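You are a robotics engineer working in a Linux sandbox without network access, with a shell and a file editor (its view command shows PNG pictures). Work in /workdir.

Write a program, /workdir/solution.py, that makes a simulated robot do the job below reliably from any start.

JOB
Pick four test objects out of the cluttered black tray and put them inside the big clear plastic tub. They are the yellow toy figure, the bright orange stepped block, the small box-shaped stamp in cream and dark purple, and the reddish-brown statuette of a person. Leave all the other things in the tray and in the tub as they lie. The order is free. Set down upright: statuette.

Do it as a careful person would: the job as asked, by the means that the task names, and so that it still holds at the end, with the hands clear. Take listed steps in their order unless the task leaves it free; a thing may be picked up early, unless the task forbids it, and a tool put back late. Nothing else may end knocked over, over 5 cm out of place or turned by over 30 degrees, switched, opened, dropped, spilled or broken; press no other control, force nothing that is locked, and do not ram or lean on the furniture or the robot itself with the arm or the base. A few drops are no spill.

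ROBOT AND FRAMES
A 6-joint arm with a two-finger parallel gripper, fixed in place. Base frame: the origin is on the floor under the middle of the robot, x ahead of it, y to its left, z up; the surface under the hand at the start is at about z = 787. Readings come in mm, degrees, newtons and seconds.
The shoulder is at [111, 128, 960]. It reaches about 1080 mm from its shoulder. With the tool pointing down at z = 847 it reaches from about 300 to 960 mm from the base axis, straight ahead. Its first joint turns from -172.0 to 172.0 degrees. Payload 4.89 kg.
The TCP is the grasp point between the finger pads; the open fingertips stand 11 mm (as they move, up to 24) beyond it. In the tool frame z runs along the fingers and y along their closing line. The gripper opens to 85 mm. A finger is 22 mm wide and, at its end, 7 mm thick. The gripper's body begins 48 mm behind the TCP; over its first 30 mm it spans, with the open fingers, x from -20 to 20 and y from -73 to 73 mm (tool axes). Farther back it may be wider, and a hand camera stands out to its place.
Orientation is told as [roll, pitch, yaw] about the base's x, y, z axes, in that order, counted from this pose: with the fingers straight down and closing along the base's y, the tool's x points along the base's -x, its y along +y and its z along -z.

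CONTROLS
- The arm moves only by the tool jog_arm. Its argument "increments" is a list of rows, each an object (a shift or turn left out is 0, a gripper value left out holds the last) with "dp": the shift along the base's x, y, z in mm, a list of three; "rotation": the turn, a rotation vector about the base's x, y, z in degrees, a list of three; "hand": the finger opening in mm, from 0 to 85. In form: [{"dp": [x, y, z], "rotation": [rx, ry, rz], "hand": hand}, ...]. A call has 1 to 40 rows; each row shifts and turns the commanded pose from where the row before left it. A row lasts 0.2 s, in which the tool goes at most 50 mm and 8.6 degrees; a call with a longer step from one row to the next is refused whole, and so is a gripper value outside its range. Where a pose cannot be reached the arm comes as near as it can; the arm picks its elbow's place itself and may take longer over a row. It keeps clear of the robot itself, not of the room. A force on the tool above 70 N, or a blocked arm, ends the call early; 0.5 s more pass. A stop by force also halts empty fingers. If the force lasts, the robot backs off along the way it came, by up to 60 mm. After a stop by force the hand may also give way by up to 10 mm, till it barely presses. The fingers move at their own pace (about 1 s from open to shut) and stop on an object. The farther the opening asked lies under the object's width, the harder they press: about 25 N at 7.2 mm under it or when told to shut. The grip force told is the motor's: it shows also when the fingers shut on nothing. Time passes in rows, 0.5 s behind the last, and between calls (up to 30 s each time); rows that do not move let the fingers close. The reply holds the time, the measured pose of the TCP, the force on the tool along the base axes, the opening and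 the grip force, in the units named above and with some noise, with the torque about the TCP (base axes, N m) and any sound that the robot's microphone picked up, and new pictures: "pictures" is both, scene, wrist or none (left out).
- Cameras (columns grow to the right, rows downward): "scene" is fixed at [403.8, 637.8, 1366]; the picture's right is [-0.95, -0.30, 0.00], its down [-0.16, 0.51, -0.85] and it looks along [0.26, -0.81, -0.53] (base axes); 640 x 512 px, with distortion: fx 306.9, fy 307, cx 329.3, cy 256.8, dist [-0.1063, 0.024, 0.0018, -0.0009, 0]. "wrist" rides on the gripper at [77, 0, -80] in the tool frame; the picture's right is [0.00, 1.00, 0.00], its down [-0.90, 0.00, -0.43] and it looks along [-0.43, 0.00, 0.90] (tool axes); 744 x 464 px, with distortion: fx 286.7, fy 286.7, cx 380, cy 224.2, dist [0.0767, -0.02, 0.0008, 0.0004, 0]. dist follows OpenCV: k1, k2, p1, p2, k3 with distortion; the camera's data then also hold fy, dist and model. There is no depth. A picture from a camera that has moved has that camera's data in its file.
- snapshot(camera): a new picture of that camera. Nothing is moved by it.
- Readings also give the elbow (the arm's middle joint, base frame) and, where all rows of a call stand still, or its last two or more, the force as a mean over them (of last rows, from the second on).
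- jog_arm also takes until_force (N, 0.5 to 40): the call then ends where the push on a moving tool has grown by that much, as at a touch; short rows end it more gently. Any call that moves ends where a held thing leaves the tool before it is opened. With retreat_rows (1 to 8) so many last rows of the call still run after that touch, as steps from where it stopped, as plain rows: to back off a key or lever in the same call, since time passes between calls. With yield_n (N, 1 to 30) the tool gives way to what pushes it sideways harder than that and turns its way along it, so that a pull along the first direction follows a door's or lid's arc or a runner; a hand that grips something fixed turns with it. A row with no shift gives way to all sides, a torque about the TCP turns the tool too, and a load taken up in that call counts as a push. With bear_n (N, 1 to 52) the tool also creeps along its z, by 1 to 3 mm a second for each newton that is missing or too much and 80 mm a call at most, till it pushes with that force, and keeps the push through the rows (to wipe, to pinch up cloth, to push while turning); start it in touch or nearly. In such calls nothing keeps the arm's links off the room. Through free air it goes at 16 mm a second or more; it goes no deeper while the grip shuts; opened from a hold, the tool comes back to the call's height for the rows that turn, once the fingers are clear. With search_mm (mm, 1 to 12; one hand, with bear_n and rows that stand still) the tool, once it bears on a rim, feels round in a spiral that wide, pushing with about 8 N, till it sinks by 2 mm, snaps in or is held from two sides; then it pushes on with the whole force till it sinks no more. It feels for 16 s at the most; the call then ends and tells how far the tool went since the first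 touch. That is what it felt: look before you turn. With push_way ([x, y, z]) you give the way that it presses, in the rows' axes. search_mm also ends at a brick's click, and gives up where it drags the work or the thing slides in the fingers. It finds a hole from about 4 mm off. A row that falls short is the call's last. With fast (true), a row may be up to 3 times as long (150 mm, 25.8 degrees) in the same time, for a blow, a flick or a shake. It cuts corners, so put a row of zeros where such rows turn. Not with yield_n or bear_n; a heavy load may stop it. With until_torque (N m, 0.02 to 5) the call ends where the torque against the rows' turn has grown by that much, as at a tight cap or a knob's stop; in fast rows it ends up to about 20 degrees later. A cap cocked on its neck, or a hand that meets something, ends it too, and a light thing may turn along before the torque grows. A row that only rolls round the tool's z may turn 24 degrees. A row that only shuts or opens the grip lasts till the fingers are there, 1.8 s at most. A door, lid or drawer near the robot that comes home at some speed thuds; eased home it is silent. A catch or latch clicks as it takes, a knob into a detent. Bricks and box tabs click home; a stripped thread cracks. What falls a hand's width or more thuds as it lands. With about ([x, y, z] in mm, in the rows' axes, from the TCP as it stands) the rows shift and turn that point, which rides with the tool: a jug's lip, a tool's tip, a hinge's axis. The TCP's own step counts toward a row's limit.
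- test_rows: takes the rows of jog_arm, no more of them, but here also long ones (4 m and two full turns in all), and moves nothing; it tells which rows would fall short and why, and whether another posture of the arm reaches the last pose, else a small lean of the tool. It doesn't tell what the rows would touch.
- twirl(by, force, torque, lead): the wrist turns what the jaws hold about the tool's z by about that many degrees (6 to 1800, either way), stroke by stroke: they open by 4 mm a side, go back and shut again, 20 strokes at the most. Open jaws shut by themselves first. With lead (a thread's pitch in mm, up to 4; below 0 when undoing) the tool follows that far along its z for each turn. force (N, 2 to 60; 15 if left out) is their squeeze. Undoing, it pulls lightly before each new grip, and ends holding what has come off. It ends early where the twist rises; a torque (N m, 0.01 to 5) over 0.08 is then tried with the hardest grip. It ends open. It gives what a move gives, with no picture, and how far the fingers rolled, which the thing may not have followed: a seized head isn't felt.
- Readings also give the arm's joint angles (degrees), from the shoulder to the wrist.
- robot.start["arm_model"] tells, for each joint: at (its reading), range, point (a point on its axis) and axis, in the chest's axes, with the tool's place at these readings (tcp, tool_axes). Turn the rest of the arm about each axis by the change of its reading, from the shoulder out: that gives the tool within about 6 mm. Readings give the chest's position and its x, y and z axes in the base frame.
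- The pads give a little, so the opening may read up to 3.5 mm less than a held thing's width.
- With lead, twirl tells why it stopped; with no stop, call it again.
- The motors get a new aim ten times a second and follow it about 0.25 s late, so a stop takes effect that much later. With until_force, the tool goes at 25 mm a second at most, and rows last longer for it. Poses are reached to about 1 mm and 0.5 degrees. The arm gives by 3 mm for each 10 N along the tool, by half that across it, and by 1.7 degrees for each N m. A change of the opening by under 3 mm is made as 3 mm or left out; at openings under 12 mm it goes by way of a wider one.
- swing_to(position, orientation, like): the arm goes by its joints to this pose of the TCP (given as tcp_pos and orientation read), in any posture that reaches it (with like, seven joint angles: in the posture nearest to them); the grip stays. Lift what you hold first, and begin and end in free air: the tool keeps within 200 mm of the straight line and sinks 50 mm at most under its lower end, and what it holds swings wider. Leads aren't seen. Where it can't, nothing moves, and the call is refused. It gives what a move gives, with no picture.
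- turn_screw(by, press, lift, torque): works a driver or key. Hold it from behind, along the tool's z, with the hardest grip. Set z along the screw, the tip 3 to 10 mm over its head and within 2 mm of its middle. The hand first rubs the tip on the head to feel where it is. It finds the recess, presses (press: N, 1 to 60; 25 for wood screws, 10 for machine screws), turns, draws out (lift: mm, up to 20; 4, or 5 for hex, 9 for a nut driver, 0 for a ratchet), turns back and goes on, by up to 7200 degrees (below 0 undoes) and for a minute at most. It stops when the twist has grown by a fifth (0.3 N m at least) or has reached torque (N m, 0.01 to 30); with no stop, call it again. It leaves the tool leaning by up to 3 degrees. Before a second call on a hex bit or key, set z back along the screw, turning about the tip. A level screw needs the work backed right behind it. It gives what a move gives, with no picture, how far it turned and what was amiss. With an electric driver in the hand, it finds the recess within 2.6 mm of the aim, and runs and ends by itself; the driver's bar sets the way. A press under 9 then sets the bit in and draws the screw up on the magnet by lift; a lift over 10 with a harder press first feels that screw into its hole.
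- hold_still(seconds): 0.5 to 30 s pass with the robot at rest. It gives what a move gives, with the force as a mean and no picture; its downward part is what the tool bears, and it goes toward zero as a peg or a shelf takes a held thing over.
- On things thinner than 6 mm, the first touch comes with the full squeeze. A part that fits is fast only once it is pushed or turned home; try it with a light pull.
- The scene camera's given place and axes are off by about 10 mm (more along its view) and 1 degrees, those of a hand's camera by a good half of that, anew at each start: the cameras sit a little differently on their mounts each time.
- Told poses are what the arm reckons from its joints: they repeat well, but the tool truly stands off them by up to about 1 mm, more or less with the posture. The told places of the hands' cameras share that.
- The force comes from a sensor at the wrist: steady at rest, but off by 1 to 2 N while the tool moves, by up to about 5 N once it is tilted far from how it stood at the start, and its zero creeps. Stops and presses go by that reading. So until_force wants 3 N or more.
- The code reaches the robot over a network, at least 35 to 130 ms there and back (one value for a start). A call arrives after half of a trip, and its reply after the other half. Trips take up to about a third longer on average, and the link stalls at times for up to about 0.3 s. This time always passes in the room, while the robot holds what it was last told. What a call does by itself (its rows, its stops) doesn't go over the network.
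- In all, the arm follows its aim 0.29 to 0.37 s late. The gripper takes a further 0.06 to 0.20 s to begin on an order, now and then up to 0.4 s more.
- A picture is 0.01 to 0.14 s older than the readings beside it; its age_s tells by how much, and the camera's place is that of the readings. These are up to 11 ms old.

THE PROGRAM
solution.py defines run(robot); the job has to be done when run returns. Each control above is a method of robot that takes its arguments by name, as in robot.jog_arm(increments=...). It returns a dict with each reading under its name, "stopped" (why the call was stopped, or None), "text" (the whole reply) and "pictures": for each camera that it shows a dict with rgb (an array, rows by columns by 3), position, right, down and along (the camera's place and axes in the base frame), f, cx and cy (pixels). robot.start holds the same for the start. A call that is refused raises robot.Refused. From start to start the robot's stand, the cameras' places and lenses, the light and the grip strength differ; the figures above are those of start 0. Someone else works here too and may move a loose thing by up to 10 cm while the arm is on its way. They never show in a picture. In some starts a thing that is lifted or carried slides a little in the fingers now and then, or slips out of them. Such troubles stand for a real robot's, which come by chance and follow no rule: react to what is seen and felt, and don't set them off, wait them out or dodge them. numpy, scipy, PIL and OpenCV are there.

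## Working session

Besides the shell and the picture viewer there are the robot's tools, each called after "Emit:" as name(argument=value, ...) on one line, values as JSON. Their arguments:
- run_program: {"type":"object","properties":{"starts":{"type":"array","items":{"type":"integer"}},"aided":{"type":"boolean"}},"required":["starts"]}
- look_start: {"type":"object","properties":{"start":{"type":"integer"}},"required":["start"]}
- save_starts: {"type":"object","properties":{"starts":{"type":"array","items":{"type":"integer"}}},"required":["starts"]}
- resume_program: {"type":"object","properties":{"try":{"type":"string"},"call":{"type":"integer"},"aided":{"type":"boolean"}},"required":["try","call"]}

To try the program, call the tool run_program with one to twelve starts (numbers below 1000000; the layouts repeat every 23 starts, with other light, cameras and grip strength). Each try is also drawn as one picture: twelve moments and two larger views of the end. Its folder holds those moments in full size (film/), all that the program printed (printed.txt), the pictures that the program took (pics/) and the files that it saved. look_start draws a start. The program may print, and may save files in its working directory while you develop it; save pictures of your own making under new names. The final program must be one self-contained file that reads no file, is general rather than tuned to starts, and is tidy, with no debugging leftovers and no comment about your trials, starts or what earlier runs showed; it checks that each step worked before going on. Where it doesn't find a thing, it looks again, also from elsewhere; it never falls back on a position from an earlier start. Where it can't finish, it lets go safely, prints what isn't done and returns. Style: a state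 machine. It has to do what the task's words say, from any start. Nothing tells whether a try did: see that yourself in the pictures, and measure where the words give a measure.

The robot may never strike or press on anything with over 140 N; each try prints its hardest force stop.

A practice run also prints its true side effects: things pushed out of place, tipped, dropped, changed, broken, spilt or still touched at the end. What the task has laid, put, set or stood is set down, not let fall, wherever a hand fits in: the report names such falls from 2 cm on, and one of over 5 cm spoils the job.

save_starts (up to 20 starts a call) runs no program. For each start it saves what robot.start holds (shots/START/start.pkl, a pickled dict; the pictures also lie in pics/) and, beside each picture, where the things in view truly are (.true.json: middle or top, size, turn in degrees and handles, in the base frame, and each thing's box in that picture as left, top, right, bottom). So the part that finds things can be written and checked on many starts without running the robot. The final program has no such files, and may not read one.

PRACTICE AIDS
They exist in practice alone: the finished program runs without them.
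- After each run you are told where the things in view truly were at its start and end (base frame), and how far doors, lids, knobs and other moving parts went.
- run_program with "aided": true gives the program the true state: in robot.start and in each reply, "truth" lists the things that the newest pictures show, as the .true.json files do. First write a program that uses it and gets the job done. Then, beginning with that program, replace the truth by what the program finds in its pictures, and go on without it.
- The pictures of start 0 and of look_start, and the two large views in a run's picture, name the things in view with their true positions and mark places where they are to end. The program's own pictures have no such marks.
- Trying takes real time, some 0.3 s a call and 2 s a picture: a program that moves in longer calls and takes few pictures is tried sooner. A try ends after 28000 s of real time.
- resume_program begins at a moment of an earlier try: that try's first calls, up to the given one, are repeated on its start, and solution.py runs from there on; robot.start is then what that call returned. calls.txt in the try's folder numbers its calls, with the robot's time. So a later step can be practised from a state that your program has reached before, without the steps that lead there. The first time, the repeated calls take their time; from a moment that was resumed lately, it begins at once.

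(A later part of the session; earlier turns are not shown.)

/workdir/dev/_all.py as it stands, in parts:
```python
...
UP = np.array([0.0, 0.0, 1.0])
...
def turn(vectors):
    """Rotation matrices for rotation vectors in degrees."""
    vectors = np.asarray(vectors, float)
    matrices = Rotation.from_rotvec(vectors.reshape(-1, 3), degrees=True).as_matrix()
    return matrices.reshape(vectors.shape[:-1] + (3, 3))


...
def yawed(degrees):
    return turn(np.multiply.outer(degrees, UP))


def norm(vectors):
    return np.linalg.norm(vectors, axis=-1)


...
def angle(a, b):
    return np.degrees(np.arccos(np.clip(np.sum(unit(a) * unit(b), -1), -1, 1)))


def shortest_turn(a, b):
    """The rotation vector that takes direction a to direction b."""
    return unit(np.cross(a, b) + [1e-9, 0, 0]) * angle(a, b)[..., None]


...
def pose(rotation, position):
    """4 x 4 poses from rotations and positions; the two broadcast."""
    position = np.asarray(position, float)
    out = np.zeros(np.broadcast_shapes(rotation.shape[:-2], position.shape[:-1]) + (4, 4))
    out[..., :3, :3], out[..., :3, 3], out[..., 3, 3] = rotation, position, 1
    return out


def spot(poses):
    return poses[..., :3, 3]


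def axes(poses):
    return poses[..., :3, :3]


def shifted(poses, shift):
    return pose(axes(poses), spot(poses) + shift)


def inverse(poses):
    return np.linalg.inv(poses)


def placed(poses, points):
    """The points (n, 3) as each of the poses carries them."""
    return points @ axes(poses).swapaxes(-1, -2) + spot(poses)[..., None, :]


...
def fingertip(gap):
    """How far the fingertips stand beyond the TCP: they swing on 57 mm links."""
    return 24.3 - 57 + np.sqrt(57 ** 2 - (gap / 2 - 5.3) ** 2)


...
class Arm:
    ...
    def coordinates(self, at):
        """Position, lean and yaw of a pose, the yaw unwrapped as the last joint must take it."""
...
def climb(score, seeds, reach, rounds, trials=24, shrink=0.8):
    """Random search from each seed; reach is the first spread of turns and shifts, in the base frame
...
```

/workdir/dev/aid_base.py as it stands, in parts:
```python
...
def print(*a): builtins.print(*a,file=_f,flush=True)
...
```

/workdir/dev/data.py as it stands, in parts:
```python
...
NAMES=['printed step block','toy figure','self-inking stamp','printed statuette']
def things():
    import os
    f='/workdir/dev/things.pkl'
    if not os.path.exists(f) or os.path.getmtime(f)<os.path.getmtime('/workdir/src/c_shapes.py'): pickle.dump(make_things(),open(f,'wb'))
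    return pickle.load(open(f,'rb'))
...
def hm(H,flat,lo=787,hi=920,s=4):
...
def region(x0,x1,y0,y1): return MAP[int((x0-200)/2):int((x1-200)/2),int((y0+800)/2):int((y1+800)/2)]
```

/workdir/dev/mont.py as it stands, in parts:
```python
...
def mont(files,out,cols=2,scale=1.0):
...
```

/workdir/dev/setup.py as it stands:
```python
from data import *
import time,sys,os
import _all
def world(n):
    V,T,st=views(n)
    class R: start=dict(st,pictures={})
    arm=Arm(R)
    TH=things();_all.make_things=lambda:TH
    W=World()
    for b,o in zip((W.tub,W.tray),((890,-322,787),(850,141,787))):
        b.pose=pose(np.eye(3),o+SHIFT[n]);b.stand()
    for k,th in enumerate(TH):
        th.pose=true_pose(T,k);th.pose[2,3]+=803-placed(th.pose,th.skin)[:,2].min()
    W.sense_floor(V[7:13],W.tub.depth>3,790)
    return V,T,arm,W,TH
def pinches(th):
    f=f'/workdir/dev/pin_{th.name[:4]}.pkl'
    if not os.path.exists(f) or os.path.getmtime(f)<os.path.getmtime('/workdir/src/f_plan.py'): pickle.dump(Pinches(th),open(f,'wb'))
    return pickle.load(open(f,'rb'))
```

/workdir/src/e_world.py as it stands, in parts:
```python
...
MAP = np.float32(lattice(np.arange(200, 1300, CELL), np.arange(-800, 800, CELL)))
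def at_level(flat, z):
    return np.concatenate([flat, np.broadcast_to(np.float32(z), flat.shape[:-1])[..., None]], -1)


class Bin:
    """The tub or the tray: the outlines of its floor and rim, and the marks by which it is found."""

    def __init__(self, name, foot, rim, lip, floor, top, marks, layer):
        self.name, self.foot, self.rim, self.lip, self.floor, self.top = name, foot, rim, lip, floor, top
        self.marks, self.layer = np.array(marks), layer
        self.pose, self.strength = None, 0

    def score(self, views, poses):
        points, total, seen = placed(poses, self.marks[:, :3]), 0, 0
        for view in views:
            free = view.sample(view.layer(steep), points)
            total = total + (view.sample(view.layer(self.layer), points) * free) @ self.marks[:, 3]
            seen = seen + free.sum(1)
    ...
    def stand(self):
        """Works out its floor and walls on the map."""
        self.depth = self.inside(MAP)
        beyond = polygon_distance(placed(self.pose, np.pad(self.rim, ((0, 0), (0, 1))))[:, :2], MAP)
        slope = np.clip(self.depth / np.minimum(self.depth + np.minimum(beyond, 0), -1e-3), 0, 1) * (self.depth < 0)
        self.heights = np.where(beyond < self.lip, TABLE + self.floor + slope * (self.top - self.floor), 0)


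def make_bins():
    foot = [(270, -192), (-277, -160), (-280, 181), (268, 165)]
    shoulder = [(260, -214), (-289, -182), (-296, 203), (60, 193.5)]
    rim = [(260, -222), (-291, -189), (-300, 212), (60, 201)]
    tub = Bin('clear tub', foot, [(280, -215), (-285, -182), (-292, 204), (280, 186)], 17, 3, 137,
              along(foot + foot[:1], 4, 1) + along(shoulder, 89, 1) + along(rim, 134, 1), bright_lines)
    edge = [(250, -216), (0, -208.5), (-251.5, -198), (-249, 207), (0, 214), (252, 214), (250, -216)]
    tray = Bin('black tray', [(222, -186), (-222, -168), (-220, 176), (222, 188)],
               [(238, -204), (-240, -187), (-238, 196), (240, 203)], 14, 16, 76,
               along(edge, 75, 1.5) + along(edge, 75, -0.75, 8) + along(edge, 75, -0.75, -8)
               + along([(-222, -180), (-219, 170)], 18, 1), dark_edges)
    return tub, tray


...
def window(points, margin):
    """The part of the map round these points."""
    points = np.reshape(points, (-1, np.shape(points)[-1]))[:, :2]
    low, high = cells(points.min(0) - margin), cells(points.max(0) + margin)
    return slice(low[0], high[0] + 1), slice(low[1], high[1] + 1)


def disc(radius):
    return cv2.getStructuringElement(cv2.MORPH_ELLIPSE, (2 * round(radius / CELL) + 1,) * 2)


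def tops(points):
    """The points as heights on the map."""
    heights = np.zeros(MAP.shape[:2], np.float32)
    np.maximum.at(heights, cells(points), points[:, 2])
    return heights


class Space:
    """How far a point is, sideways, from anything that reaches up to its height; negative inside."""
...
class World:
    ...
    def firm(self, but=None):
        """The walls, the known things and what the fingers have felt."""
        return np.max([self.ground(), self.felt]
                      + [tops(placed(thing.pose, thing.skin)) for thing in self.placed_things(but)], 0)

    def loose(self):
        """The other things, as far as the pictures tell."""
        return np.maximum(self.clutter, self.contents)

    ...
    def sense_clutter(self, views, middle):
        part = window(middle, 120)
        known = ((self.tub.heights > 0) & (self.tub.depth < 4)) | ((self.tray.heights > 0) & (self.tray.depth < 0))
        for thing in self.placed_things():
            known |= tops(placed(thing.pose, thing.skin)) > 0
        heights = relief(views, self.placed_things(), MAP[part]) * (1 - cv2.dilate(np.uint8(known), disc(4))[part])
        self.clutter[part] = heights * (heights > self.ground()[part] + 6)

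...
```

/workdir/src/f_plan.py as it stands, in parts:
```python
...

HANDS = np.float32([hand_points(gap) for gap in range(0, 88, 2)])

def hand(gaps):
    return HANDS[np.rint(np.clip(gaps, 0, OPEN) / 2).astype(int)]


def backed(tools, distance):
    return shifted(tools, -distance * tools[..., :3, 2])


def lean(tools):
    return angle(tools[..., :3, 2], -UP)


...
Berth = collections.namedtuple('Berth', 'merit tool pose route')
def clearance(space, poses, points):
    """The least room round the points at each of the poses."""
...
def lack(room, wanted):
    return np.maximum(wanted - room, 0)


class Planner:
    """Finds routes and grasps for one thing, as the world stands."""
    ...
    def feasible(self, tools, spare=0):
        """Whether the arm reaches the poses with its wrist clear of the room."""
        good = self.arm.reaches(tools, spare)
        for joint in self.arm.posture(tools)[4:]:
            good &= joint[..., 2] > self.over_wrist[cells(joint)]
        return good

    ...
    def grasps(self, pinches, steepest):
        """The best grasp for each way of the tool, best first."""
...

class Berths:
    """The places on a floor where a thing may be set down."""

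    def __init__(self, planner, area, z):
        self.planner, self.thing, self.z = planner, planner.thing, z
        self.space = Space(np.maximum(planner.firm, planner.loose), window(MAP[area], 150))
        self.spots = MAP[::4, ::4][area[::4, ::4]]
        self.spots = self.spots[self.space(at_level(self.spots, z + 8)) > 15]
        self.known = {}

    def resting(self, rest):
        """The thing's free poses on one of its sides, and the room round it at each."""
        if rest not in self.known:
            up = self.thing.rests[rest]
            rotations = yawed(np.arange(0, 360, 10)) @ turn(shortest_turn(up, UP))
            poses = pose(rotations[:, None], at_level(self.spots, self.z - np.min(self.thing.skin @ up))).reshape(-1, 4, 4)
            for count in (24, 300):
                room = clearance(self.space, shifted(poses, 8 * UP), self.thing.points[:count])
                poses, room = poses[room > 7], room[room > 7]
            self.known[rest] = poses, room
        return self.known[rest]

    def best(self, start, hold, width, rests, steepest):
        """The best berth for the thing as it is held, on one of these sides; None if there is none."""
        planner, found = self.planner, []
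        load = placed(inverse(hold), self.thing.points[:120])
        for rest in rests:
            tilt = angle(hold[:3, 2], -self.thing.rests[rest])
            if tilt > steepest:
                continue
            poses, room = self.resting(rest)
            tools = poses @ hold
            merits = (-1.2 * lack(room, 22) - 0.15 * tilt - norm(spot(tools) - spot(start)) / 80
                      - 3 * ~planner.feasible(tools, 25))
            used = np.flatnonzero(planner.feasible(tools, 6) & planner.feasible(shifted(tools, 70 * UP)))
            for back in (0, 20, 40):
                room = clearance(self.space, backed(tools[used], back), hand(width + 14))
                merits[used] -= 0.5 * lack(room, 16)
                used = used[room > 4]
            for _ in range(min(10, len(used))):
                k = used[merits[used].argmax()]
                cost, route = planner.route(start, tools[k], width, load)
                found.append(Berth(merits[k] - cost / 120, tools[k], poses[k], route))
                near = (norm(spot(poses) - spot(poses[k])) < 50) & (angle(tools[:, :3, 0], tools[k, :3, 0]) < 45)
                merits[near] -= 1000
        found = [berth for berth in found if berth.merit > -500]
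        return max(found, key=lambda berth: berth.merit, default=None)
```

View /workdir/dev/t.png

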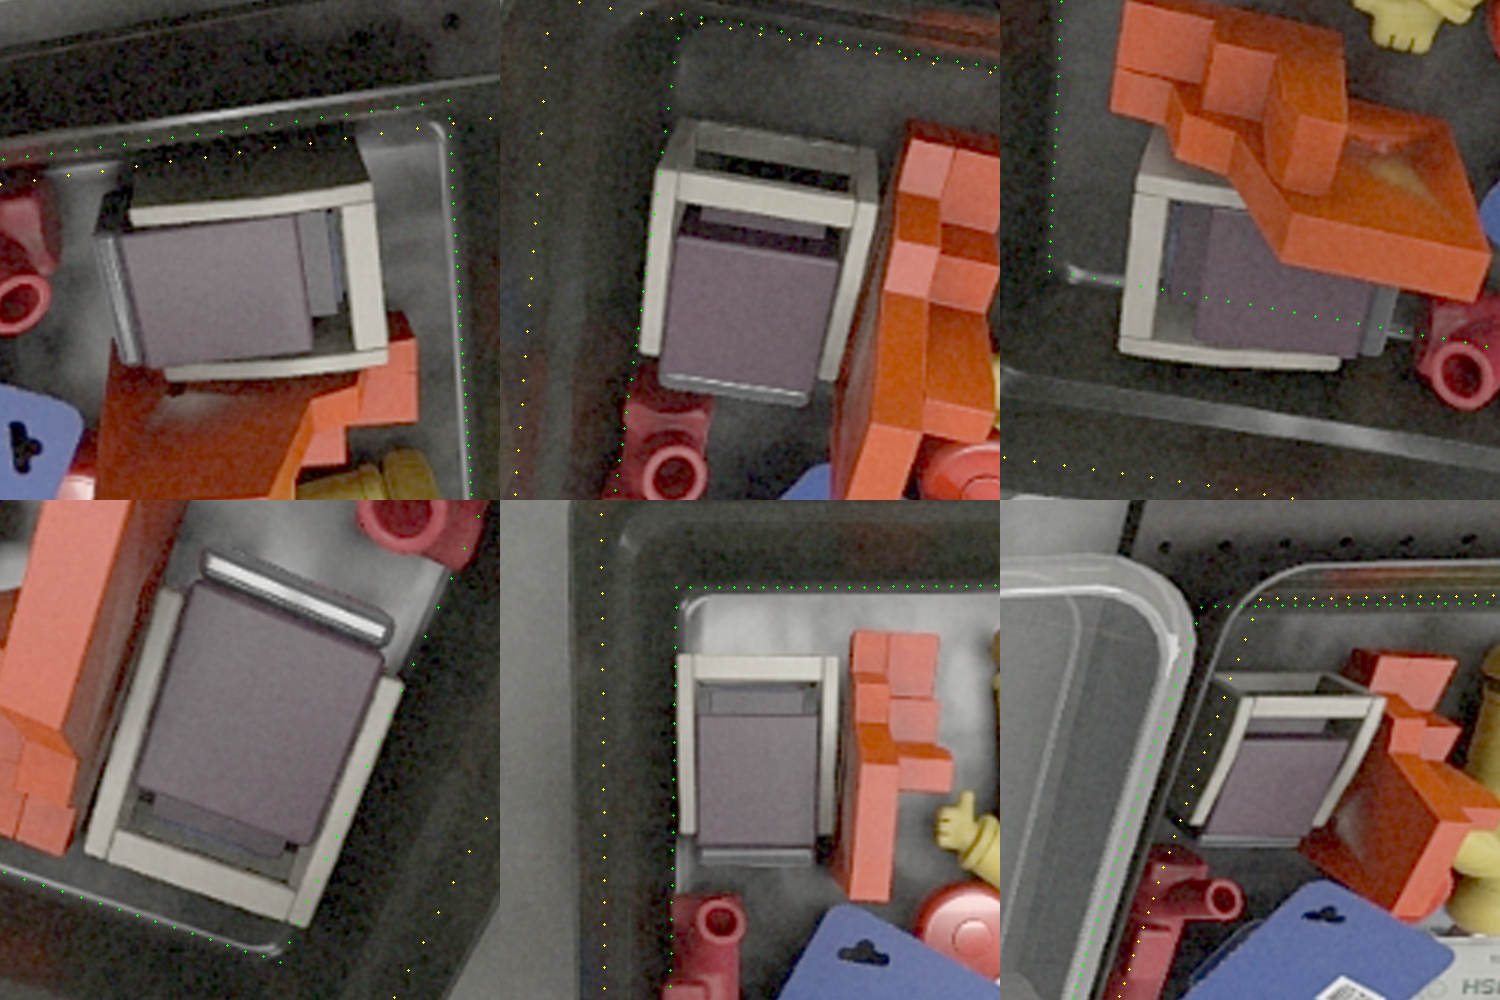

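```bash
cd /workdir/runs; grep -n -B3 -A12 "691\.\|741\. " 006_start2/out.txt | sed -n 1,60p | cut -c1-230; for d in 005_start0 005_start1 005_start3 005_start5; do echo $d; ls $d; grep -h -A3 "stop" $d/*.txt | cut -c1-220 | head -12; done; grep -n "stamp" 005_start0/solution.py 004_start2/solution.py 003_start2/solution.py
```

```text
20-  stop stopped in row 3: the force on the tool changed by as much as was asked; the commanded pose now lies on the row's line, as far along as the tool got [ 450. -110.  800.] [449.7, -109.9, 820.4] [0.4, -0.2, 1.2]
21-touch 69.8 [449.7, -109.9, 820.4] F [0.4, -0.2, 1.2] gap 70.4 24.6 | obj rel [ 16.   1. -12.] [466.0, -109.0, 808.0] -90.0 0 
22-up 73.6 [449.5, -110.2, 980.1] F [-0.1, 0.2, 1.5] gap 85.2 0.1 | obj rel [  18.    2. -172.] [467.0, -108.0, 808.0] -89.0 0 
23:at 81.0 [691.5, 4.7, 841.9] F [-0.08, 1.06, 3.76] gap 78.4 0.0 | obj rel [ -0.  -1. -21.] [691.0, 4.0, 821.0] 89.0 92 
24:grip 82.9 [690.4, 4.0, 841.0] F [0.18, 0.27, 1.76] gap 60.0 24.9 | obj rel [  1.   0. -20.] [691.0, 4.0, 821.0] 89.0 92 
25:lift 84.2 [690.3, 4.0, 870.6] F [-0.3, -0.4, 0.6] gap 60.0 24.2 | obj rel [  1.   1. -21.] [691.0, 5.0, 850.0] 89.0 92 
26-lift 86.3 [671.0, 4.5, 980.0] F [-0.18, 0.19, 0.7] gap 60.0 24.4 | obj rel [  1.   0. -20.] [672.0, 5.0, 960.0] 89.0 92 
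27-  stop stopped in row 6: the force on the tool changed by as much as was asked; the commanded pose now lies on the row's line, as far along as the tool got [ 430. -330.  816.] [429.3, -329.1, 825.2] [0.0, 1.4, 1.3]
28-touch 94.2 [429.3, -329.1, 825.2] F [0.0, 1.4, 1.3] gap 60.0 25.1 | obj rel [  1.   1. -20.] [430.0, -328.0, 805.0] 90.0 92 
29-up 97.9 [429.0, -328.7, 980.1] F [1.0, 0.2, 0.5] gap 84.8 0.1 | obj rel [   1.    1. -175.] [430.0, -328.0, 805.0] 90.0 92 
30-  MOVED 102.2 square peg [355.0, 706.0, 822.0] -84.0 0 -> [430.0, 702.0, 822.0] -78.0 0 tcp [352.1, 300.0, 923.8]
31-  MOVED 109.1 square peg [430.0, 702.0, 822.0] -78.0 0 -> [355.0, 706.0, 822.0] -84.0 0 tcp [501.4, 298.5, 923.8]
32-  MOVED 111.0 square peg [355.0, 706.0, 822.0] -84.0 0 -> [280.0, 710.0, 822.0] -90.0 0 tcp [434.4, 329.6, 937.2]
33-  MOVED 113.5 square peg [280.0, 710.0, 822.0] -90.0 0 -> [355.0, 706.0, 822.0] -84.0 0 tcp [430.6, 324.1, 936.5]
34-  MOVED 113.5 square peg [355.0, 706.0, 822.0] -84.0 0 -> [280.0, 710.0, 822.0] -90.0 0 tcp [430.6, 324.1, 936.5]
35-  MOVED 116.0 square peg [280.0, 710.0, 822.0] -90.0 0 -> [430.0, 702.0, 822.0] -78.0 0 tcp [424.4, 323.6, 936.3]
36-  MOVED 116.0 square peg [430.0, 702.0, 822.0] -78.0 0 -> [355.0, 706.0, 822.0] -84.0 0 tcp [424.4, 323.6, 936.3]
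37-  MOVED 116.0 square peg [355.0, 706.0, 822.0] -84.0 0 -> [280.0, 710.0, 822.0] -90.0 0 tcp [424.4, 323.6, 936.3]
005_start0
calls.txt
film
film.png
pics
printed.txt
solution.py
  stop stopped in row 7: the force on the tool changed by as much as was asked; the commanded pose now lies on the row's line, as far along as the tool got [ 930. -440.  832.] [929.8, -441.2, 844.9] [-0.5, -0.1, -1.2]
touch 30.9 [929.8, -441.2, 844.9] F [-0.5, -0.1, -1.2] gap 53.6 24.6 | obj rel [  1.   0. -11.] [931.0, -441.0, 834.0] -115.0 0 
open 32.7 [929.8, -441.1, 844.9] F [-0.51, 0.15, -1.23] gap 69.7 0.1 | obj rel [  1.   0. -11.] [931.0, -441.0, 834.0] -115.0 0 
up 34.7 [919.8, -431.0, 989.5] F [-0.4, 0.2, -2.1] gap 69.7 0.1 | obj rel [  11.  -10. -156.] [931.0, -441.0, 834.0] -115.0 0 
--
  stop stopped in row 7: the force on the tool changed by as much as was asked; the commanded pose now lies on the row's line, as far along as the tool got [ 795. -440.  842.] [795.3, -438.9, 854.0] [0.4, 0.1, 1.0]
touch 58.6 [795.3, -438.9, 854.0] F [0.4, 0.1, 1.0] gap 32.8 24.9 | obj rel [  1.   7. -26.] [796.0, -432.0, 828.0] -180.0 0 
open 60.4 [795.3, -438.8, 854.1] F [0.3, 0.11, 0.47] gap 49.1 0.0 | obj rel [  1.   7. -26.] [796.0, -432.0, 828.0] -180.0 0 
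up 62.4 [784.6, -428.9, 990.1] F [0.5, -0.4, -0.3] gap 48.9 0.0 | obj rel [  11.   -3. -162.] [796.0, -432.0, 828.0] -180.0 0 
--
  stop stopped in row 5: the force on the tool changed by as much as was asked; the commanded pose now lies on the row's line, as far along as the tool got [765. 136. 830.] [764.5, 135.6, 836.6] [-0.2, -0.1, 0.7]
at 73.6 [764.5, 135.6, 836.6] F [-0.2, -0.1, 0.7] gap 75.9 0.0 | obj rel [  8.   2. -12.] [773.0, 138.0, 825.0] -93.0 3 
005_start1
calls.txt
film
film.png
pics
printed.txt
solution.py
  stop stopped in row 6: the force on the tool changed by as much as was asked; the commanded pose now lies on the row's line, as far along as the tool got [ 880. -490.  832.] [880.0, -490.8, 847.1] [-0.8, -0.4, 0.5]
touch 30.7 [880.0, -490.8, 847.1] F [-0.8, -0.4, 0.5] gap 52.8 29.0 | obj rel [  2.  -0. -13.] [882.0, -491.0, 834.0] -116.0 0 
open 32.4 [880.0, -490.8, 847.1] F [-0.72, -0.58, 0.11] gap 68.4 0.1 | obj rel [  2.  -0. -13.] [882.0, -491.0, 834.0] -116.0 0 
up 34.4 [869.6, -480.2, 989.9] F [-0.6, -0.5, -0.1] gap 68.4 0.1 | obj rel [  12.  -11. -156.] [882.0, -491.0, 834.0] -116.0 0 
--
  stop stopped in row 5: the force on the tool changed by as much as was asked; the commanded pose now lies on the row's line, as far along as the tool got [ 745. -490.  842.] [745.7, -489.1, 861.0] [0.2, -0.4, 1.5]
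touch 57.5 [745.7, -489.1, 861.0] F [0.2, -0.4, 1.5] gap 33.1 31.5 | obj rel [  0.   7. -33.] [746.0, -482.0, 828.0] -180.0 0 
open 59.2 [745.7, -489.1, 861.0] F [-0.04, -0.28, 0.93] gap 48.7 0.0 | obj rel [  0.   7. -33.] [746.0, -482.0, 828.0] -180.0 0 
up 61.1 [735.5, -478.3, 989.8] F [-0.2, -0.8, 0.3] gap 48.7 0.0 | obj rel [  10.   -4. -162.] [746.0, -482.0, 828.0] -180.0 0 
--
  stop stopped in row 5: the force on the tool changed by as much as was asked; the commanded pose now lies on the row's line, as far along as the tool got [715.  85. 830.] [714.8, 85.1, 836.8] [-0.5, 0.1, 0.7]
at 71.8 [714.8, 85.1, 836.8] F [-0.5, 0.1, 0.7] gap 78.3 0.0 | obj rel [  9.   2. -12.] [724.0, 87.0, 825.0] -95.0 4 
005_start3
calls.txt
film
film.png
pics
printed.txt
solution.py
  stop stopped in row 7: the force on the tool changed by as much as was asked; the commanded pose now lies on the row's line, as far along as the tool got [ 930. -440.  832.] [930.1, -441.5, 844.8] [-0.1, -0.8, 0.9]
touch 30.4 [930.1, -441.5, 844.8] F [-0.1, -0.8, 0.9] gap 53.8 21.5 | obj rel [  1.  -0. -11.] [931.0, -442.0, 834.0] -115.0 0 
open 32.0 [930.1, -441.5, 844.8] F [-0.2, -0.56, 0.68] gap 70.1 0.1 | obj rel [  1.  -0. -11.] [931.0, -442.0, 834.0] -115.0 0 
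up 33.9 [919.9, -431.2, 989.4] F [-0.2, 0.0, 0.6] gap 69.4 0.1 | obj rel [  11.  -11. -155.] [931.0, -442.0, 834.0] -115.0 0 
--
  stop stopped in row 7: the force on the tool changed by as much as was asked; the commanded pose now lies on the row's line, as far along as the tool got [ 795. -440.  842.] [795.4, -438.8, 854.3] [0.6, 0.2, 1.1]
touch 56.3 [795.4, -438.8, 854.3] F [0.6, 0.2, 1.1] gap 32.6 21.7 | obj rel [ -0.   6. -26.] [795.0, -433.0, 828.0] -180.0 0 
open 57.9 [795.4, -438.8, 854.3] F [0.4, -0.03, 0.79] gap 49.3 0.0 | obj rel [ -0.   6. -26.] [795.0, -433.0, 828.0] -180.0 0 
up 59.7 [784.7, -428.4, 990.2] F [-0.3, 0.6, 0.6] gap 49.3 0.1 | obj rel [  10.   -5. -162.] [795.0, -433.0, 828.0] -180.0 0 
  stop stopped in row 5: the force on the tool changed by as much as was asked; the commanded pose now lies on the row's line, as far along as the tool got [765. 136. 830.] [765.0, 136.4, 841.0] [-0.7, -0.3, 2.7]
at 70.1 [765.0, 136.4, 841.0] F [-0.7, -0.3, 2.7] gap 82.6 1.0 | obj rel [  5.  -1. -17.] [770.0, 135.0, 824.0] -92.0 1 
  MOVED 72.1 round tape measure [818.0, 91.0, 815.0] -90.0 0 -> [821.0, 89.0, 815.0] -90.0 0 tcp [765.0, 136.3, 842.2]
005_start5
calls.txt
film
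film.png
pics
printed.txt
solution.py
  stop stopped in row 7: the force on the tool changed by as much as was asked; the commanded pose now lies on the row's line, as far along as the tool got [ 880. -440.  832.] [879.6, -441.3, 844.7] [-0.1, -0.2, 0.9]
touch 30.9 [879.6, -441.3, 844.7] F [-0.1, -0.2, 0.9] gap 53.7 24.5 | obj rel [  1.  -1. -11.] [881.0, -442.0, 834.0] -115.0 0 
open 32.5 [879.6, -441.3, 844.6] F [-0.1, -0.24, 0.59] gap 69.6 0.0 | obj rel [  1.  -1. -11.] [881.0, -442.0, 834.0] -115.0 0 
up 34.4 [869.6, -430.8, 989.3] F [-0.2, -0.1, -0.4] gap 69.6 0.0 | obj rel [  11.  -11. -155.] [881.0, -442.0, 834.0] -115.0 0 
--
  stop stopped in row 7: the force on the tool changed by as much as was asked; the commanded pose now lies on the row's line, as far along as the tool got [ 745. -440.  842.] [745.4, -438.4, 854.0] [0.1, -0.2, 0.5]
touch 59.7 [745.4, -438.4, 854.0] F [0.1, -0.2, 0.5] gap 32.7 25.2 | obj rel [ -0.   6. -26.] [745.0, -432.0, 828.0] -180.0 0 
open 61.3 [745.4, -438.4, 854.0] F [-0.08, 0.15, 0.42] gap 49.2 0.0 | obj rel [ -0.   6. -26.] [745.0, -432.0, 828.0] -180.0 0 
up 63.2 [734.3, -427.6, 990.2] F [-0.3, 0.3, -0.7] gap 49.2 0.1 | obj rel [  11.   -4. -162.] [745.0, -432.0, 828.0] -180.0 0 
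--
  stop stopped in row 5: the force on the tool changed by as much as was asked; the commanded pose now lies on the row's line, as far along as the tool got [715. 135. 830.] [716.1, 134.8, 841.0] [-0.2, -0.1, 0.0]
at 74.6 [716.1, 134.8, 841.0] F [-0.2, -0.1, 0.0] gap 76.5 0.1 | obj rel [  7.   4. -17.] [723.0, 139.0, 824.0] -95.0 0 
005_start0/solution.py:43:          ('self-inking stamp',(0,0,0),89,60,822,0,(805,-430),-15)]
005_start0/solution.py:48:                base={'printed statuette':0,'printed step block':-4,'toy figure':-3,'self-inking stamp':-1}[name]
004_start2/solution.py:44:          ('self-inking stamp',(0,0,0),89,60,810,0,(680,-195),-90)]
004_start2/solution.py:49:                base={'printed statuette':0,'printed step block':-4,'toy figure':-3,'self-inking stamp':-1}[name]
```

```bash
cd /workdir/runs; sed -n 38,70p 005_start0/solution.py; for d in 004_start2 005_start0 005_start1 005_start3 005_start5 005_start7 005_start8; do echo $d; grep -h -B1 -A1 "^at.* 9[0-9] *$" $d/printed.txt | cut -c1-200 | head -12; done
```

```text
    tub=np.array(a.T['storage tub']['centre'])-[880,-326,854]
    a.go([740,100,1050],R0,85,'wrist')
    jobs=[('printed statuette',(0,8,0),-90,48,838,-25,(880,-440),-25),
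          ('printed step block',(0,6,0),-94,33,844,0,(745,-440),-90),
          ('toy figure',(0,-3,0),-93,64,812,0,(666,-405),-90),
          ('self-inking stamp',(0,0,0),89,60,822,0,(805,-430),-15)]
    for name,off,y0,w,ztip,pitch,dst,dyaw in jobs:
        for attempt in range(3):
            for k in range(3):
                t=a.T[name];c=np.array(t['centre']);dy=(t['yaw']-y0+180)%360-180
                base={'printed statuette':0,'printed step block':-4,'toy figure':-3,'self-inking stamp':-1}[name]
                R=Rz(dy+base)@Ry(pitch)@R0
                g=c+Rz(dy+base)@[off[1],0,0];g[2]=ztip;g=g-R[:,2]*tip(w)
                if k==0:a.go([g[0]-20,g[1],980],R,w+18)
                elif k==1:a.go(g-R[:,2]*70,R,pic='wrist')
            if t['tilt'] not in (0,92,91,90): print('tilted',t);break
            a.go(g,R,step=15,until_force=10);a.show('at',name)
            a.held=name
            a.hand(0);a.show('grip',name)
            a.go(g+[0,0,30],step=10);a.show('lift',name)
            a.go([g[0]-20,g[1],990],step=25);a.show('lift',name)
            if a.last['finger_gap']<5:
                a.held=None;a.hand(85);continue
            d=np.array([dst[0],dst[1],0])+tub;R2=Rz(dyaw)@Ry(pitch)@R0
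            mid=np.array([760,-150,990.])
            a.go(mid,R,step=25);a.show('carry',name)
            a.go([d[0]-10,d[1]+20,990],R2,step=25);a.show('carry',name)
            if a.last['finger_gap']<5:
                a.held=None;a.hand(85);break
            a.go([d[0],d[1],g[2]+5],step=20);a.show('low',name)
            a.go([d[0],d[1],g[2]-25],step=4,until_force=4);a.show('touch',name)
            a.hand(min(85,a.last['finger_gap']+16));a.show('open',name)
            a.held=None
004_start2
  stop stopped in row 5: the force on the tool changed by as much as was asked; the commanded pose now lies on the row's line, as far along as the tool got [691.   4. 829.] [691.1, 4.2, 840.3] [-0.4, 
at 103.8 [691.1, 4.2, 840.3] F [-0.4, 2.4, 1.7] gap 78.0 0.0 | obj rel [ -0.  -0. -19.] [691.0, 4.0, 821.0] 89.0 92 
grip 106.1 [691.3, 3.3, 840.4] F [0.59, 0.87, 1.47] gap 60.0 25.1 | obj rel [ -0.   1. -19.] [691.0, 4.0, 821.0] 89.0 92 
005_start0
up 92.7 [705.5, -394.2, 990.1] F [-0.4, -0.5, -0.5] gap 83.2 0.0 | obj rel [   8.  -23. -179.] [714.0, -417.0, 811.0] -172.0 0 
at 102.5 [741.6, 4.5, 841.4] F [-0.2, 0.5, 1.7] gap 78.5 0.1 | obj rel [ -1.  -0. -20.] [741.0, 4.0, 821.0] 89.0 92 
grip 104.3 [741.5, 4.0, 840.4] F [0.08, -0.27, 0.41] gap 60.1 24.6 | obj rel [ -0.   1. -19.] [741.0, 5.0, 821.0] 89.0 92 
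005_start1
  stop stopped in row 3: the force on the tool changed by as much as was asked; the commanded pose now lies on the row's line, as far along as the tool got [690. -46. 841.] [691.3, -45.7, 882.7] [0.1,
at 92.1 [691.3, -45.7, 882.7] F [0.1, 1.4, 4.7] gap 75.7 3.4 | obj rel [ -1.  -1. -62.] [690.0, -47.0, 821.0] 89.0 92 
  MOVED 93.6 toy figure [729.0, -63.0, 869.0] -124.0 12 -> [743.0, -42.0, 861.0] -116.0 8 tcp [691.6, -44.8, 882.7]
--
  stop stopped in row 4: the force on the tool changed by as much as was asked; the commanded pose now lies on the row's line, as far along as the tool got [690. -48. 841.] [690.4, -47.6, 877.8] [-0.1
at 103.5 [690.4, -47.6, 877.8] F [-0.1, 0.3, 0.6] gap 78.0 0.1 | obj rel [  1.  -0. -57.] [691.0, -48.0, 821.0] 85.0 92 
  MOVED 106.0 toy figure [741.0, -22.0, 858.0] -86.0 11 -> [748.0, -31.0, 857.0] -97.0 3 tcp [689.7, -47.5, 878.4]
005_start3
up 89.7 [702.9, -390.3, 989.9] F [0.8, 0.4, 0.9] gap 16.0 0.0 | obj rel [  24.  -19. -179.] [727.0, -409.0, 811.0] -167.0 0 
at 99.0 [741.5, 3.8, 841.7] F [0.0, 2.4, 4.5] gap 78.7 0.6 | obj rel [ -0.   0. -21.] [741.0, 4.0, 821.0] 89.0 92 
grip 100.9 [741.5, 3.4, 840.4] F [0.24, 0.71, 1.87] gap 60.2 20.5 | obj rel [ -0.   1. -19.] [741.0, 4.0, 821.0] 89.0 92 
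005_start5
up 93.9 [654.9, -395.3, 989.6] F [-0.1, -0.2, -0.8] gap 79.5 0.0 | obj rel [   3.  -18. -179.] [658.0, -413.0, 811.0] -179.0 0 
at 105.0 [691.6, 2.7, 841.0] F [1.1, 1.2, 2.1] gap 77.7 0.1 | obj rel [ -1.   1. -20.] [691.0, 4.0, 821.0] 89.0 92 
grip 107.5 [691.2, 2.4, 841.0] F [-0.02, -0.05, 0.18] gap 60.0 24.4 | obj rel [ -0.  -0. -20.] [691.0, 2.0, 821.0] 89.0 92 
005_start7
005_start8
  stop stopped in row 5: the force on the tool changed by as much as was asked; the commanded pose now lies on the row's line, as far along as the tool got [691.   4. 841.] [691.3, 4.1, 842.8] [-0.3, 
at 102.2 [691.3, 4.1, 842.8] F [-0.3, 2.2, 0.7] gap 77.5 0.0 | obj rel [ -0.  -0. -22.] [691.0, 4.0, 821.0] 89.0 92 
grip 104.0 [690.7, 2.8, 842.9] F [-0.27, 0.53, 0.65] gap 60.1 27.3 | obj rel [  0.   0. -22.] [691.0, 3.0, 821.0] 89.0 92 
```

```bash
cd /workdir; python - <<'E'
p='src/e_world.py';s=open(p).read()
s=s.replace('''    """The tub or the tray: the outlines of its floor and rim, and the marks by which it is found."""

    def __init__(self, name, foot, rim, lip, floor, top, marks, layer):
        self.name, self.foot, self.rim, self.lip, self.floor, self.top = name, foot, rim, lip, floor, top
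''','''    """The tub or the tray: the outlines and heights of its floor and rim, the width of its lip, the power by
    which its walls curve up, and the marks by which it is found."""

    def __init__(self, name, foot, rim, floor, top, lip, curve, marks, layer):
        self.name, self.foot, self.rim, self.floor, self.top = name, foot, rim, floor, top
        self.lip, self.curve = lip, curve
''')
s=s.replace("TABLE + self.floor + slope * (self.top - self.floor), 0)","TABLE + self.floor + slope ** self.curve * (self.top - self.floor), 0)")
s=s.replace("(280, 186)], 17, 3, 137,","(280, 186)], 3, 137, 17, 1,").replace("(240, 203)], 14, 16, 76,","(240, 203)], 16, 76, 14, 5,")
open(p,'w').write(s)
p='src/f_plan.py';s=open(p).read()
a=s.index("class Berths:")
s=s[:a]+'''class Berths:
    """The places on a floor where a thing may be set down; kept holds heights that are saved for another."""

    def __init__(self, planner, area, z, kept=0):
        self.planner, self.thing, self.z = planner, planner.thing, z
        part, heights = window(MAP[area], 150), np.maximum(planner.firm, planner.loose)
        self.for_hand, self.for_thing = Space(heights, part), Space(np.maximum(heights, kept), part)
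        self.spots = MAP[::4, ::4][area[::4, ::4]]
        self.spots = self.spots[self.for_thing(at_level(self.spots, z + 8)) > 12]
        self.known = {}

    def room(self, poses, count=400):
        return clearance(self.for_thing, shifted(poses, 8 * UP), self.thing.points[:count])

    def resting(self, rest):
        """The thing's free poses on one of its sides."""
        if rest not in self.known:
            up = self.thing.rests[rest]
            rotations = yawed(np.arange(0, 360, 10)) @ turn(shortest_turn(up, UP))
            poses = pose(rotations[:, None], at_level(self.spots, self.z - np.min(self.thing.skin @ up))).reshape(-1, 4, 4)
            for count in (12, 60):
                poses = poses[self.room(poses, count) > 0]
            self.known[rest] = poses
        return self.known[rest]

    def merits(self, poses, hold, width):
        """Room for the thing and the hand counts most, then a place that leaves room for the other things."""
        tools, merits = poses @ hold, np.full(len(poses), -np.inf)
        used = self.planner.feasible(tools, 5) & self.planner.feasible(shifted(tools, 70 * UP))
        poses, tools = poses[used], tools[used]
        room = self.room(poses)
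        hand_room = np.min([clearance(self.for_hand, backed(tools, back), hand(width + RELEASE)) for back in (0, 25)], 0)
        merits[used] = (-sum(lack(r, 14) + 2 * lack(r, 4) + 99 * lack(r, -2) for r in (room, hand_room))
                        - 0.15 * lean(tools) - 0.1 * self.for_thing(at_level(spot(poses)[:, :2], self.z + 8)))
        return merits

    def best(self, start, hold, width, rests, steepest):
        """The best berth for the thing as it is held, on one of these sides; None if there is none."""
        load, found = placed(inverse(hold), self.thing.points[:120]), []
        for rest in rests:
            if angle(hold[:3, 2], -self.thing.rests[rest]) < steepest:
                poses = self.resting(rest)
                merits = self.merits(poses, hold, width)
                for _ in range(8):
                    if not np.isfinite(merits).any():
                        break
                    seed = poses[merits.argmax()]
                    (at,), (merit,) = climb(lambda tried: self.merits(tried, hold, width), seed[None],
                                            np.diag([0, 0, 4, 3, 3, 0])[2:5], 5)
                    cost, route = self.planner.route(start, at @ hold, width, load)
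                    found.append(Berth(merit - cost / 120, at @ hold, at, route))
                    merits[(norm(spot(poses) - spot(seed)) < 50) & (np.sum(axes(poses) * axes(seed), (1, 2)) > 2.5)] = -np.inf
        return max([berth for berth in found if berth.merit > -90], key=lambda berth: berth.merit, default=None)
'''
s=s.replace("HANDS = np.float32(","RELEASE = 10.0       # how much wider than a thing the fingers open to let go of it\nHANDS = np.float32(")
open(p,'w').write(s)
E
cd dev; cat > tp1.py <<'E'
from setup import *
def choose(arm,W,th,kept=0,verbose=True):
    P=pinches(th);t=time.time();pl=Planner(arm,W,th);G=pl.grasps(P,40)
    B=Berths(pl,W.tub.depth>0,790,kept);best=None
    if verbose: print(th.name,f'{time.time()-t:.1f}')
    for g in G:
        if best and g.merit-12<best[0]:break
        t=time.time();b=B.best(g.tool,g.hold,g.width,[0] if th.upright else range(len(th.rests)),45)
        if verbose: print(f'  {g.merit:.1f}',arm.coordinates(g.tool),spot(g.hold),round(g.width),round(g.opening),'tip',round(g.tool[2,3]+fingertip(g.width)*g.tool[2,2]),'->',b and (round(b.merit),arm.coordinates(b.tool).round(),B.room(b.pose[None]),clearance(B.for_hand,b.tool[None],hand(g.width+10))),f'{time.time()-t:.1f}')
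        if b and (best is None or g.merit+b.merit>best[0]): best=(g.merit+b.merit,g,b)
    return best
ims=[]
for n in map(int,sys.argv[1:]):
    V,T,arm,W,TH=world(n);out=[]
    for k,th in enumerate(TH): W.sense_clutter([v for v in V if v.tag==NAMES[k]],spot(th.pose))
    p0=TH[0].pose;TH[0].pose=None;_,g,b=choose(arm,W,TH[1],verbose=False);TH[0].pose=p0
    hp=placed(b.tool,hand(g.width+10));kept=cv2.dilate(np.float32(tops(np.vstack([placed(b.pose,TH[1].skin),hp[hp[:,2]<880]]))>0),disc(8))*900
    for k,th in enumerate(TH):
        best=choose(arm,W,th,kept if k==0 else 0)
        if best: _,g,b=best;th.pose=b.pose;out.append((g,b))
    flat=region(500,1150,-600,400);part=window(flat,0)
    H=np.maximum(W.firm(),W.loose())[part];s=2
    im=hm(H,MAP[part],s=s)
    def px(p): return tuple(int(v) for v in ((p[:2]-MAP[part][0,0])/2*s)[::-1])
    for g,b in out:
        for r in b.route: cv2.circle(im,px(spot(r)),2,(255,255,255),-1)
        for tl,gap in ((g.tool,g.opening),(b.tool,g.width+10)):
            for p in placed(tl,hand(gap)):
                if p[2]<925: cv2.circle(im,px(p),0,(0,0,0),-1)
    ims.append(im)
mont(ims,'t.png',1 if len(ims)<3 else 2)
E
python tp1.py 15 9 4
```

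```text
orange stepped block 1.5
  26.6 [705.98  54.55 863.33   1.05  14.96  -4.  ] [ 6.99  0.03 22.83] 33 53 tip 841 -> (-15, array([ 797., -440.,  850.,   14.,   -5., -109.]), array([14.]), array([16.])) 0.8
  26.3 [704.    54.68 863.18   0.    -0.    -4.  ] [ 5.01  0.03 22.68] 33 53 tip 840 -> (-12, array([ 790., -441.,  850.,    0.,    0., -119.]), array([14.]), array([17.])) 0.6
yellow toy figure 0.7
  10.8 [697.52 136.09 822.83   0.    -0.    -3.  ] [-20.5    0.02  -1.16] 70 85 tip 807 -> (-44, array([ 663., -416.,  810.,    0.,   -0.,    0.]), array([3.]), array([1.])) 0.6
  2.7 [694.52 136.22 823.95   0.79  14.98  -3.  ] [-23.51  -0.01  -0.05] 72 85 tip 809 -> (-42, array([ 692., -418.,  811.,   10.,  -12., -140.]), array([3.]), array([3.])) 0.6
  -6.8 [690.03 136.45 824.66   1.57  29.96  -3.  ] [-28.    -0.02   0.66] 75 85 tip 812 -> (-54, array([ 676., -424.,  812.,   -6.,   29.,   11.]), array([1.]), array([1.])) 0.6
  -8.4 [693.98 136.25 828.02  -0.79 -14.98  -3.  ] [-24.05  -0.01   4.02] 72 85 tip 813 -> (-49, array([ 906., -434.,  815.,   -4.,  -14.,  -16.]), array([5.]), array([1.])) 0.6
cream and purple stamp 1.1
  3.1 [700.93   2.84 847.07   0.03   2.    -1.  ] [ 7.01 -0.02 26.63] 60 70 tip 828 -> (-47, array([ 658., -338.,  835.,    0.,    0., -149.]), array([1.]), array([1.])) 0.9
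  -0.1 [698.96   2.87 850.67  -0.23 -13.    -1.  ] [ 4.92 -0.02 30.15] 60 70 tip 832 -> (-23, array([ 889., -430.,  838.,    3.,  -15.,   10.]), array([15.]), array([7.])) 0.7
  -0.6 [702.89   2.8  850.71   0.3   17.    -1.  ] [ 8.84 -0.02 30.33] 60 70 tip 833 -> (-18, array([ 900., -424.,  838.,  -13.,   -8.,  120.]), array([14.]), array([17.])) 0.9
reddish-brown statuette 1.2
  32.2 [891.36 300.05 868.99  15.     0.   -90.  ] [ 6.36  6.05 22.49] 30 50 tip 846 -> (-31, array([ 665., -333.,  856.,    4.,  -14., -165.]), array([4.]), array([11.])) 1.1
  32.2 [891.36 300.05 868.99  15.     0.    90.  ] [ 6.36  6.05 22.49] 30 50 tip 846 -> (-51, array([ 661., -307.,  856.,   14.,    6.,  112.]), array([6.]), array([-1.])) 1.1
  30.6 [891.   298.76 871.56  30.     0.   -90.  ] [ 6.    4.76 25.06] 29 49 tip 851 -> (-23, array([ 993., -319.,  859.,  -20.,  -22.,  138.]), array([14.]), array([17.])) 1.1
  30.6 [891.   298.76 871.56  30.     0.    90.  ] [ 6.    4.76 25.06] 29 49 tip 851 -> (-52, array([ 661., -313.,  859.,   28.,   11.,  111.]), array([7.]), array([3.])) 1.1
  26.9 [903.15 294.   875.82   0.   -30.     0.  ] [18.15 -0.   29.32] 29 49 tip 855 -> (-58, array([ 640., -332.,  863.,   11.,   28., -202.]), array([1.]), array([1.])) 1.1
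orange stepped block 1.7
  26.6 [755.98  54.55 863.33   1.05  14.96  -4.  ] [ 6.99  0.03 22.83] 33 53 tip 841 -> (-18, array([ 849., -423.,  850.,  -15.,    3.,   79.]), array([14.]), array([33.])) 1.2
  26.3 [754.    54.68 863.18   0.    -0.    -4.  ] [ 5.01  0.03 22.68] 33 53 tip 840 -> None 0.9
  25.2 [764.4   53.96 863.36  -1.05 -14.96  -4.  ] [15.43  0.03 22.86] 33 53 tip 841 -> (-16, array([ 907., -431.,  850.,   -4.,  -14.,  -16.]), array([25.]), array([15.])) 0.8
  24.4 [751.17  54.88 866.65   2.09  29.93  -4.  ] [ 2.17  0.03 26.15] 33 53 tip 847 -> (-19, array([ 958., -447.,  854.,  -10.,  -28., -200.]), array([23.]), array([15.])) 0.8
yellow toy figure 0.7
  10.8 [747.52 136.09 822.83   0.    -0.    -3.  ] [-20.5    0.02  -1.16] 70 85 tip 807 -> (-45, array([ 738., -414.,  810.,    0.,   -0.,  -49.]), array([7.]), array([-1.])) 1.0
  3.6 [743.98 136.25 828.02  -0.79 -14.98  -3.  ] [-24.05  -0.01   4.02] 72 85 tip 813 -> (-67, array([ 751., -425.,  815.,   -5.,   14., -160.]), array([-1.]), array([-1.])) 0.6
  2.7 [744.52 136.22 823.95   0.79  14.98  -3.  ] [-23.51  -0.01  -0.05] 72 85 tip 809 -> (-33, array([ 728., -411.,  811.,   11.,   10.,  -47.]), array([9.]), array([3.])) 0.9
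  -6.8 [740.03 136.45 824.66   1.57  29.96  -3.  ] [-28.    -0.02   0.66] 75 85 tip 812 -> (-47, array([ 738., -436.,  812.,  -30.,   -3.,   96.]), array([4.]), array([1.])) 0.7
cream and purple stamp 1.4
  3.1 [750.93   2.84 847.07   0.03   2.    -1.  ] [ 7.01 -0.02 26.63] 60 70 tip 828 -> None 0.8
  -0.6 [752.89   2.8  850.71   0.3   17.    -1.  ] [ 8.84 -0.02 30.33] 60 70 tip 833 -> None 0.8
  -0.8 [753.31   2.8  849.62  -0.23 -13.    -1.  ] [ 9.3  -0.02 29.26] 60 70 tip 831 -> None 0.7
reddish-brown statuette 0.9
  28.9 [954.15 294.   874.09   0.   -30.     0.  ] [19.15 -0.   27.59] 29 49 tip 854 -> None 1.0
  16.0 [928.83 294.   884.87   0.   -15.     0.  ] [-6.17 -0.   38.37] 29 49 tip 862 -> (-48, array([ 711., -171.,  872.,  -15.,    1.,  -93.]), array([7.]), array([-1.])) 1.1
  -12.3 [935.   268.27 828.37  30.     0.   -90.  ] [  0.   -25.73 -18.13] 57 71 tip 812 -> None 1.1
  -12.3 [935.   268.27 828.37  30.     0.    90.  ] [  0.   -25.73 -18.13] 57 71 tip 812 -> None 1.1
orange stepped block 1.7
  26.6 [705.98   4.55 863.33   1.05  14.96  -4.  ] [ 6.99  0.03 22.83] 33 53 tip 841 -> (-17, array([ 844., -475.,  850.,    0.,  -15., -180.]), array([25.]), array([15.])) 1.0
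  26.3 [704.     4.68 863.18   0.    -0.    -4.  ] [ 5.01  0.03 22.68] 33 53 tip 840 -> None 0.8
  25.2 [714.4    3.96 863.36  -1.05 -14.96  -4.  ] [15.43  0.03 22.86] 33 53 tip 841 -> (-18, array([ 867., -478.,  850.,    0.,  -15.,    1.]), array([29.]), array([14.])) 0.8
  24.4 [701.17   4.88 866.65   2.09  29.93  -4.  ] [ 2.17  0.03 26.15] 33 53 tip 847 -> (-19, array([ 901., -496.,  854.,  -11.,  -28., -202.]), array([22.]), array([14.])) 1.0
  24.1 [709.12   4.33 864.45  -2.09 -29.93  -4.  ] [10.15  0.03 23.95] 33 53 tip 844 -> (-19, array([ 865., -476.,  851.,    0.,  -30.,    0.]), array([27.]), array([13.])) 0.9
yellow toy figure 0.9
  10.8 [697.52  87.09 822.83   0.    -0.    -3.  ] [-20.5    0.02  -1.16] 70 85 tip 807 -> (-45, array([ 663., -468.,  810.,    0.,   -0.,   -1.]), array([3.]), array([1.])) 0.7
  3.6 [693.98  87.25 828.02  -0.79 -14.98  -3.  ] [-24.05  -0.01   4.02] 72 85 tip 813 -> None 0.7
  2.7 [694.52  87.22 823.95   0.79  14.98  -3.  ] [-23.51  -0.01  -0.05] 72 85 tip 809 -> (-48, array([ 691., -467.,  811.,    9.,  -12., -142.]), array([3.]), array([1.])) 0.9
  -6.8 [690.03  87.45 824.66   1.57  29.96  -3.  ] [-28.    -0.02   0.66] 75 85 tip 812 -> (-51, array([ 665., -476.,  812.,   -5.,   30.,   10.]), array([6.]), array([-1.])) 0.7
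cream and purple stamp 1.8
  3.1 [700.93 -47.16 847.07   0.03   2.    -1.  ] [ 7.01 -0.02 26.63] 60 70 tip 828 -> (-54, array([ 658., -377.,  835.,    0.,   -0.,    5.]), array([1.]), array([-1.])) 1.0
  1.4 [ 701.07  -47.17  851.07    0.03    2.   -181.  ] [ 7.01 -0.02 30.63] 60 70 tip 832 -> (-60, array([ 657., -374.,  839.,    0.,   -0., -202.]), array([-1.]), array([-1.])) 1.1
  -0.1 [ 698.96  -47.13  850.67   -0.23  -13.   -181.  ] [ 4.92 -0.02 30.15] 60 70 tip 832 -> None 0.9
  -0.6 [702.89 -47.2  850.71   0.3   17.    -1.  ] [ 8.84 -0.02 30.33] 60 70 tip 833 -> None 0.8
  -0.6 [ 702.89  -47.2   850.71    0.3    17.   -181.  ] [ 8.84 -0.02 30.33] 60 70 tip 833 -> None 1.1
  -0.8 [703.31 -47.2  849.62  -0.23 -13.    -1.  ] [ 9.3  -0.02 29.26] 60 70 tip 831 -> None 0.8
reddish-brown statuette 1.1
  32.2 [891.36 250.05 868.99  15.     0.   -90.  ] [ 6.36  6.05 22.49] 30 50 tip 846 -> (-39, array([ 656., -247.,  856.,   -2.,  -15., -190.]), array([4.]), array([3.])) 1.2
  32.2 [891.36 250.05 868.99  15.     0.    90.  ] [ 6.36  6.05 22.49] 30 50 tip 846 -> (-45, array([ 784., -512.,  856.,  -15.,    2.,  -96.]), array([1.]), array([11.])) 1.3
  32.0 [891.4  245.5  867.62   0.     0.   -90.  ] [ 6.4   1.5  21.12] 30 50 tip 844 -> None 1.1
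  32.0 [891.4  245.5  867.62   0.     0.    90.  ] [ 6.4   1.5  21.12] 30 50 tip 844 -> None 1.1
  30.6 [891.   248.76 871.56  30.     0.   -90.  ] [ 6.    4.76 25.06] 29 49 tip 851 -> (-46, array([ 781., -513.,  859.,  -30.,    2.,   86.]), array([1.]), array([15.])) 1.0
  30.6 [891.   248.76 871.56  30.     0.    90.  ] [ 6.    4.76 25.06] 29 49 tip 851 -> (-47, array([ 785., -507.,  859.,  -18.,  -24.,  -36.]), array([3.]), array([5.])) 1.0
  24.9 [902.15 244.   877.55   0.   -30.     0.  ] [17.15 -0.   31.05] 29 49 tip 857 -> (-44, array([ 795., -527.,  865.,  -30.,    1.,  -93.]), array([5.]), array([5.])) 1.0
  16.0 [878.83 244.   884.87   0.   -15.     0.  ] [-6.17 -0.   38.37] 29 49 tip 862 -> (-34, array([ 794., -504.,  872.,  -15.,    1.,  -94.]), array([5.]), array([12.])) 1.0
  15.9 [881.53 244.   887.69   0.    -0.     0.  ] [-3.47 -0.   41.19] 29 49 tip 864 -> (-25, array([ 670., -242.,  875.,    0.,    0.,  132.]), array([5.]), array([13.])) 1.0
```

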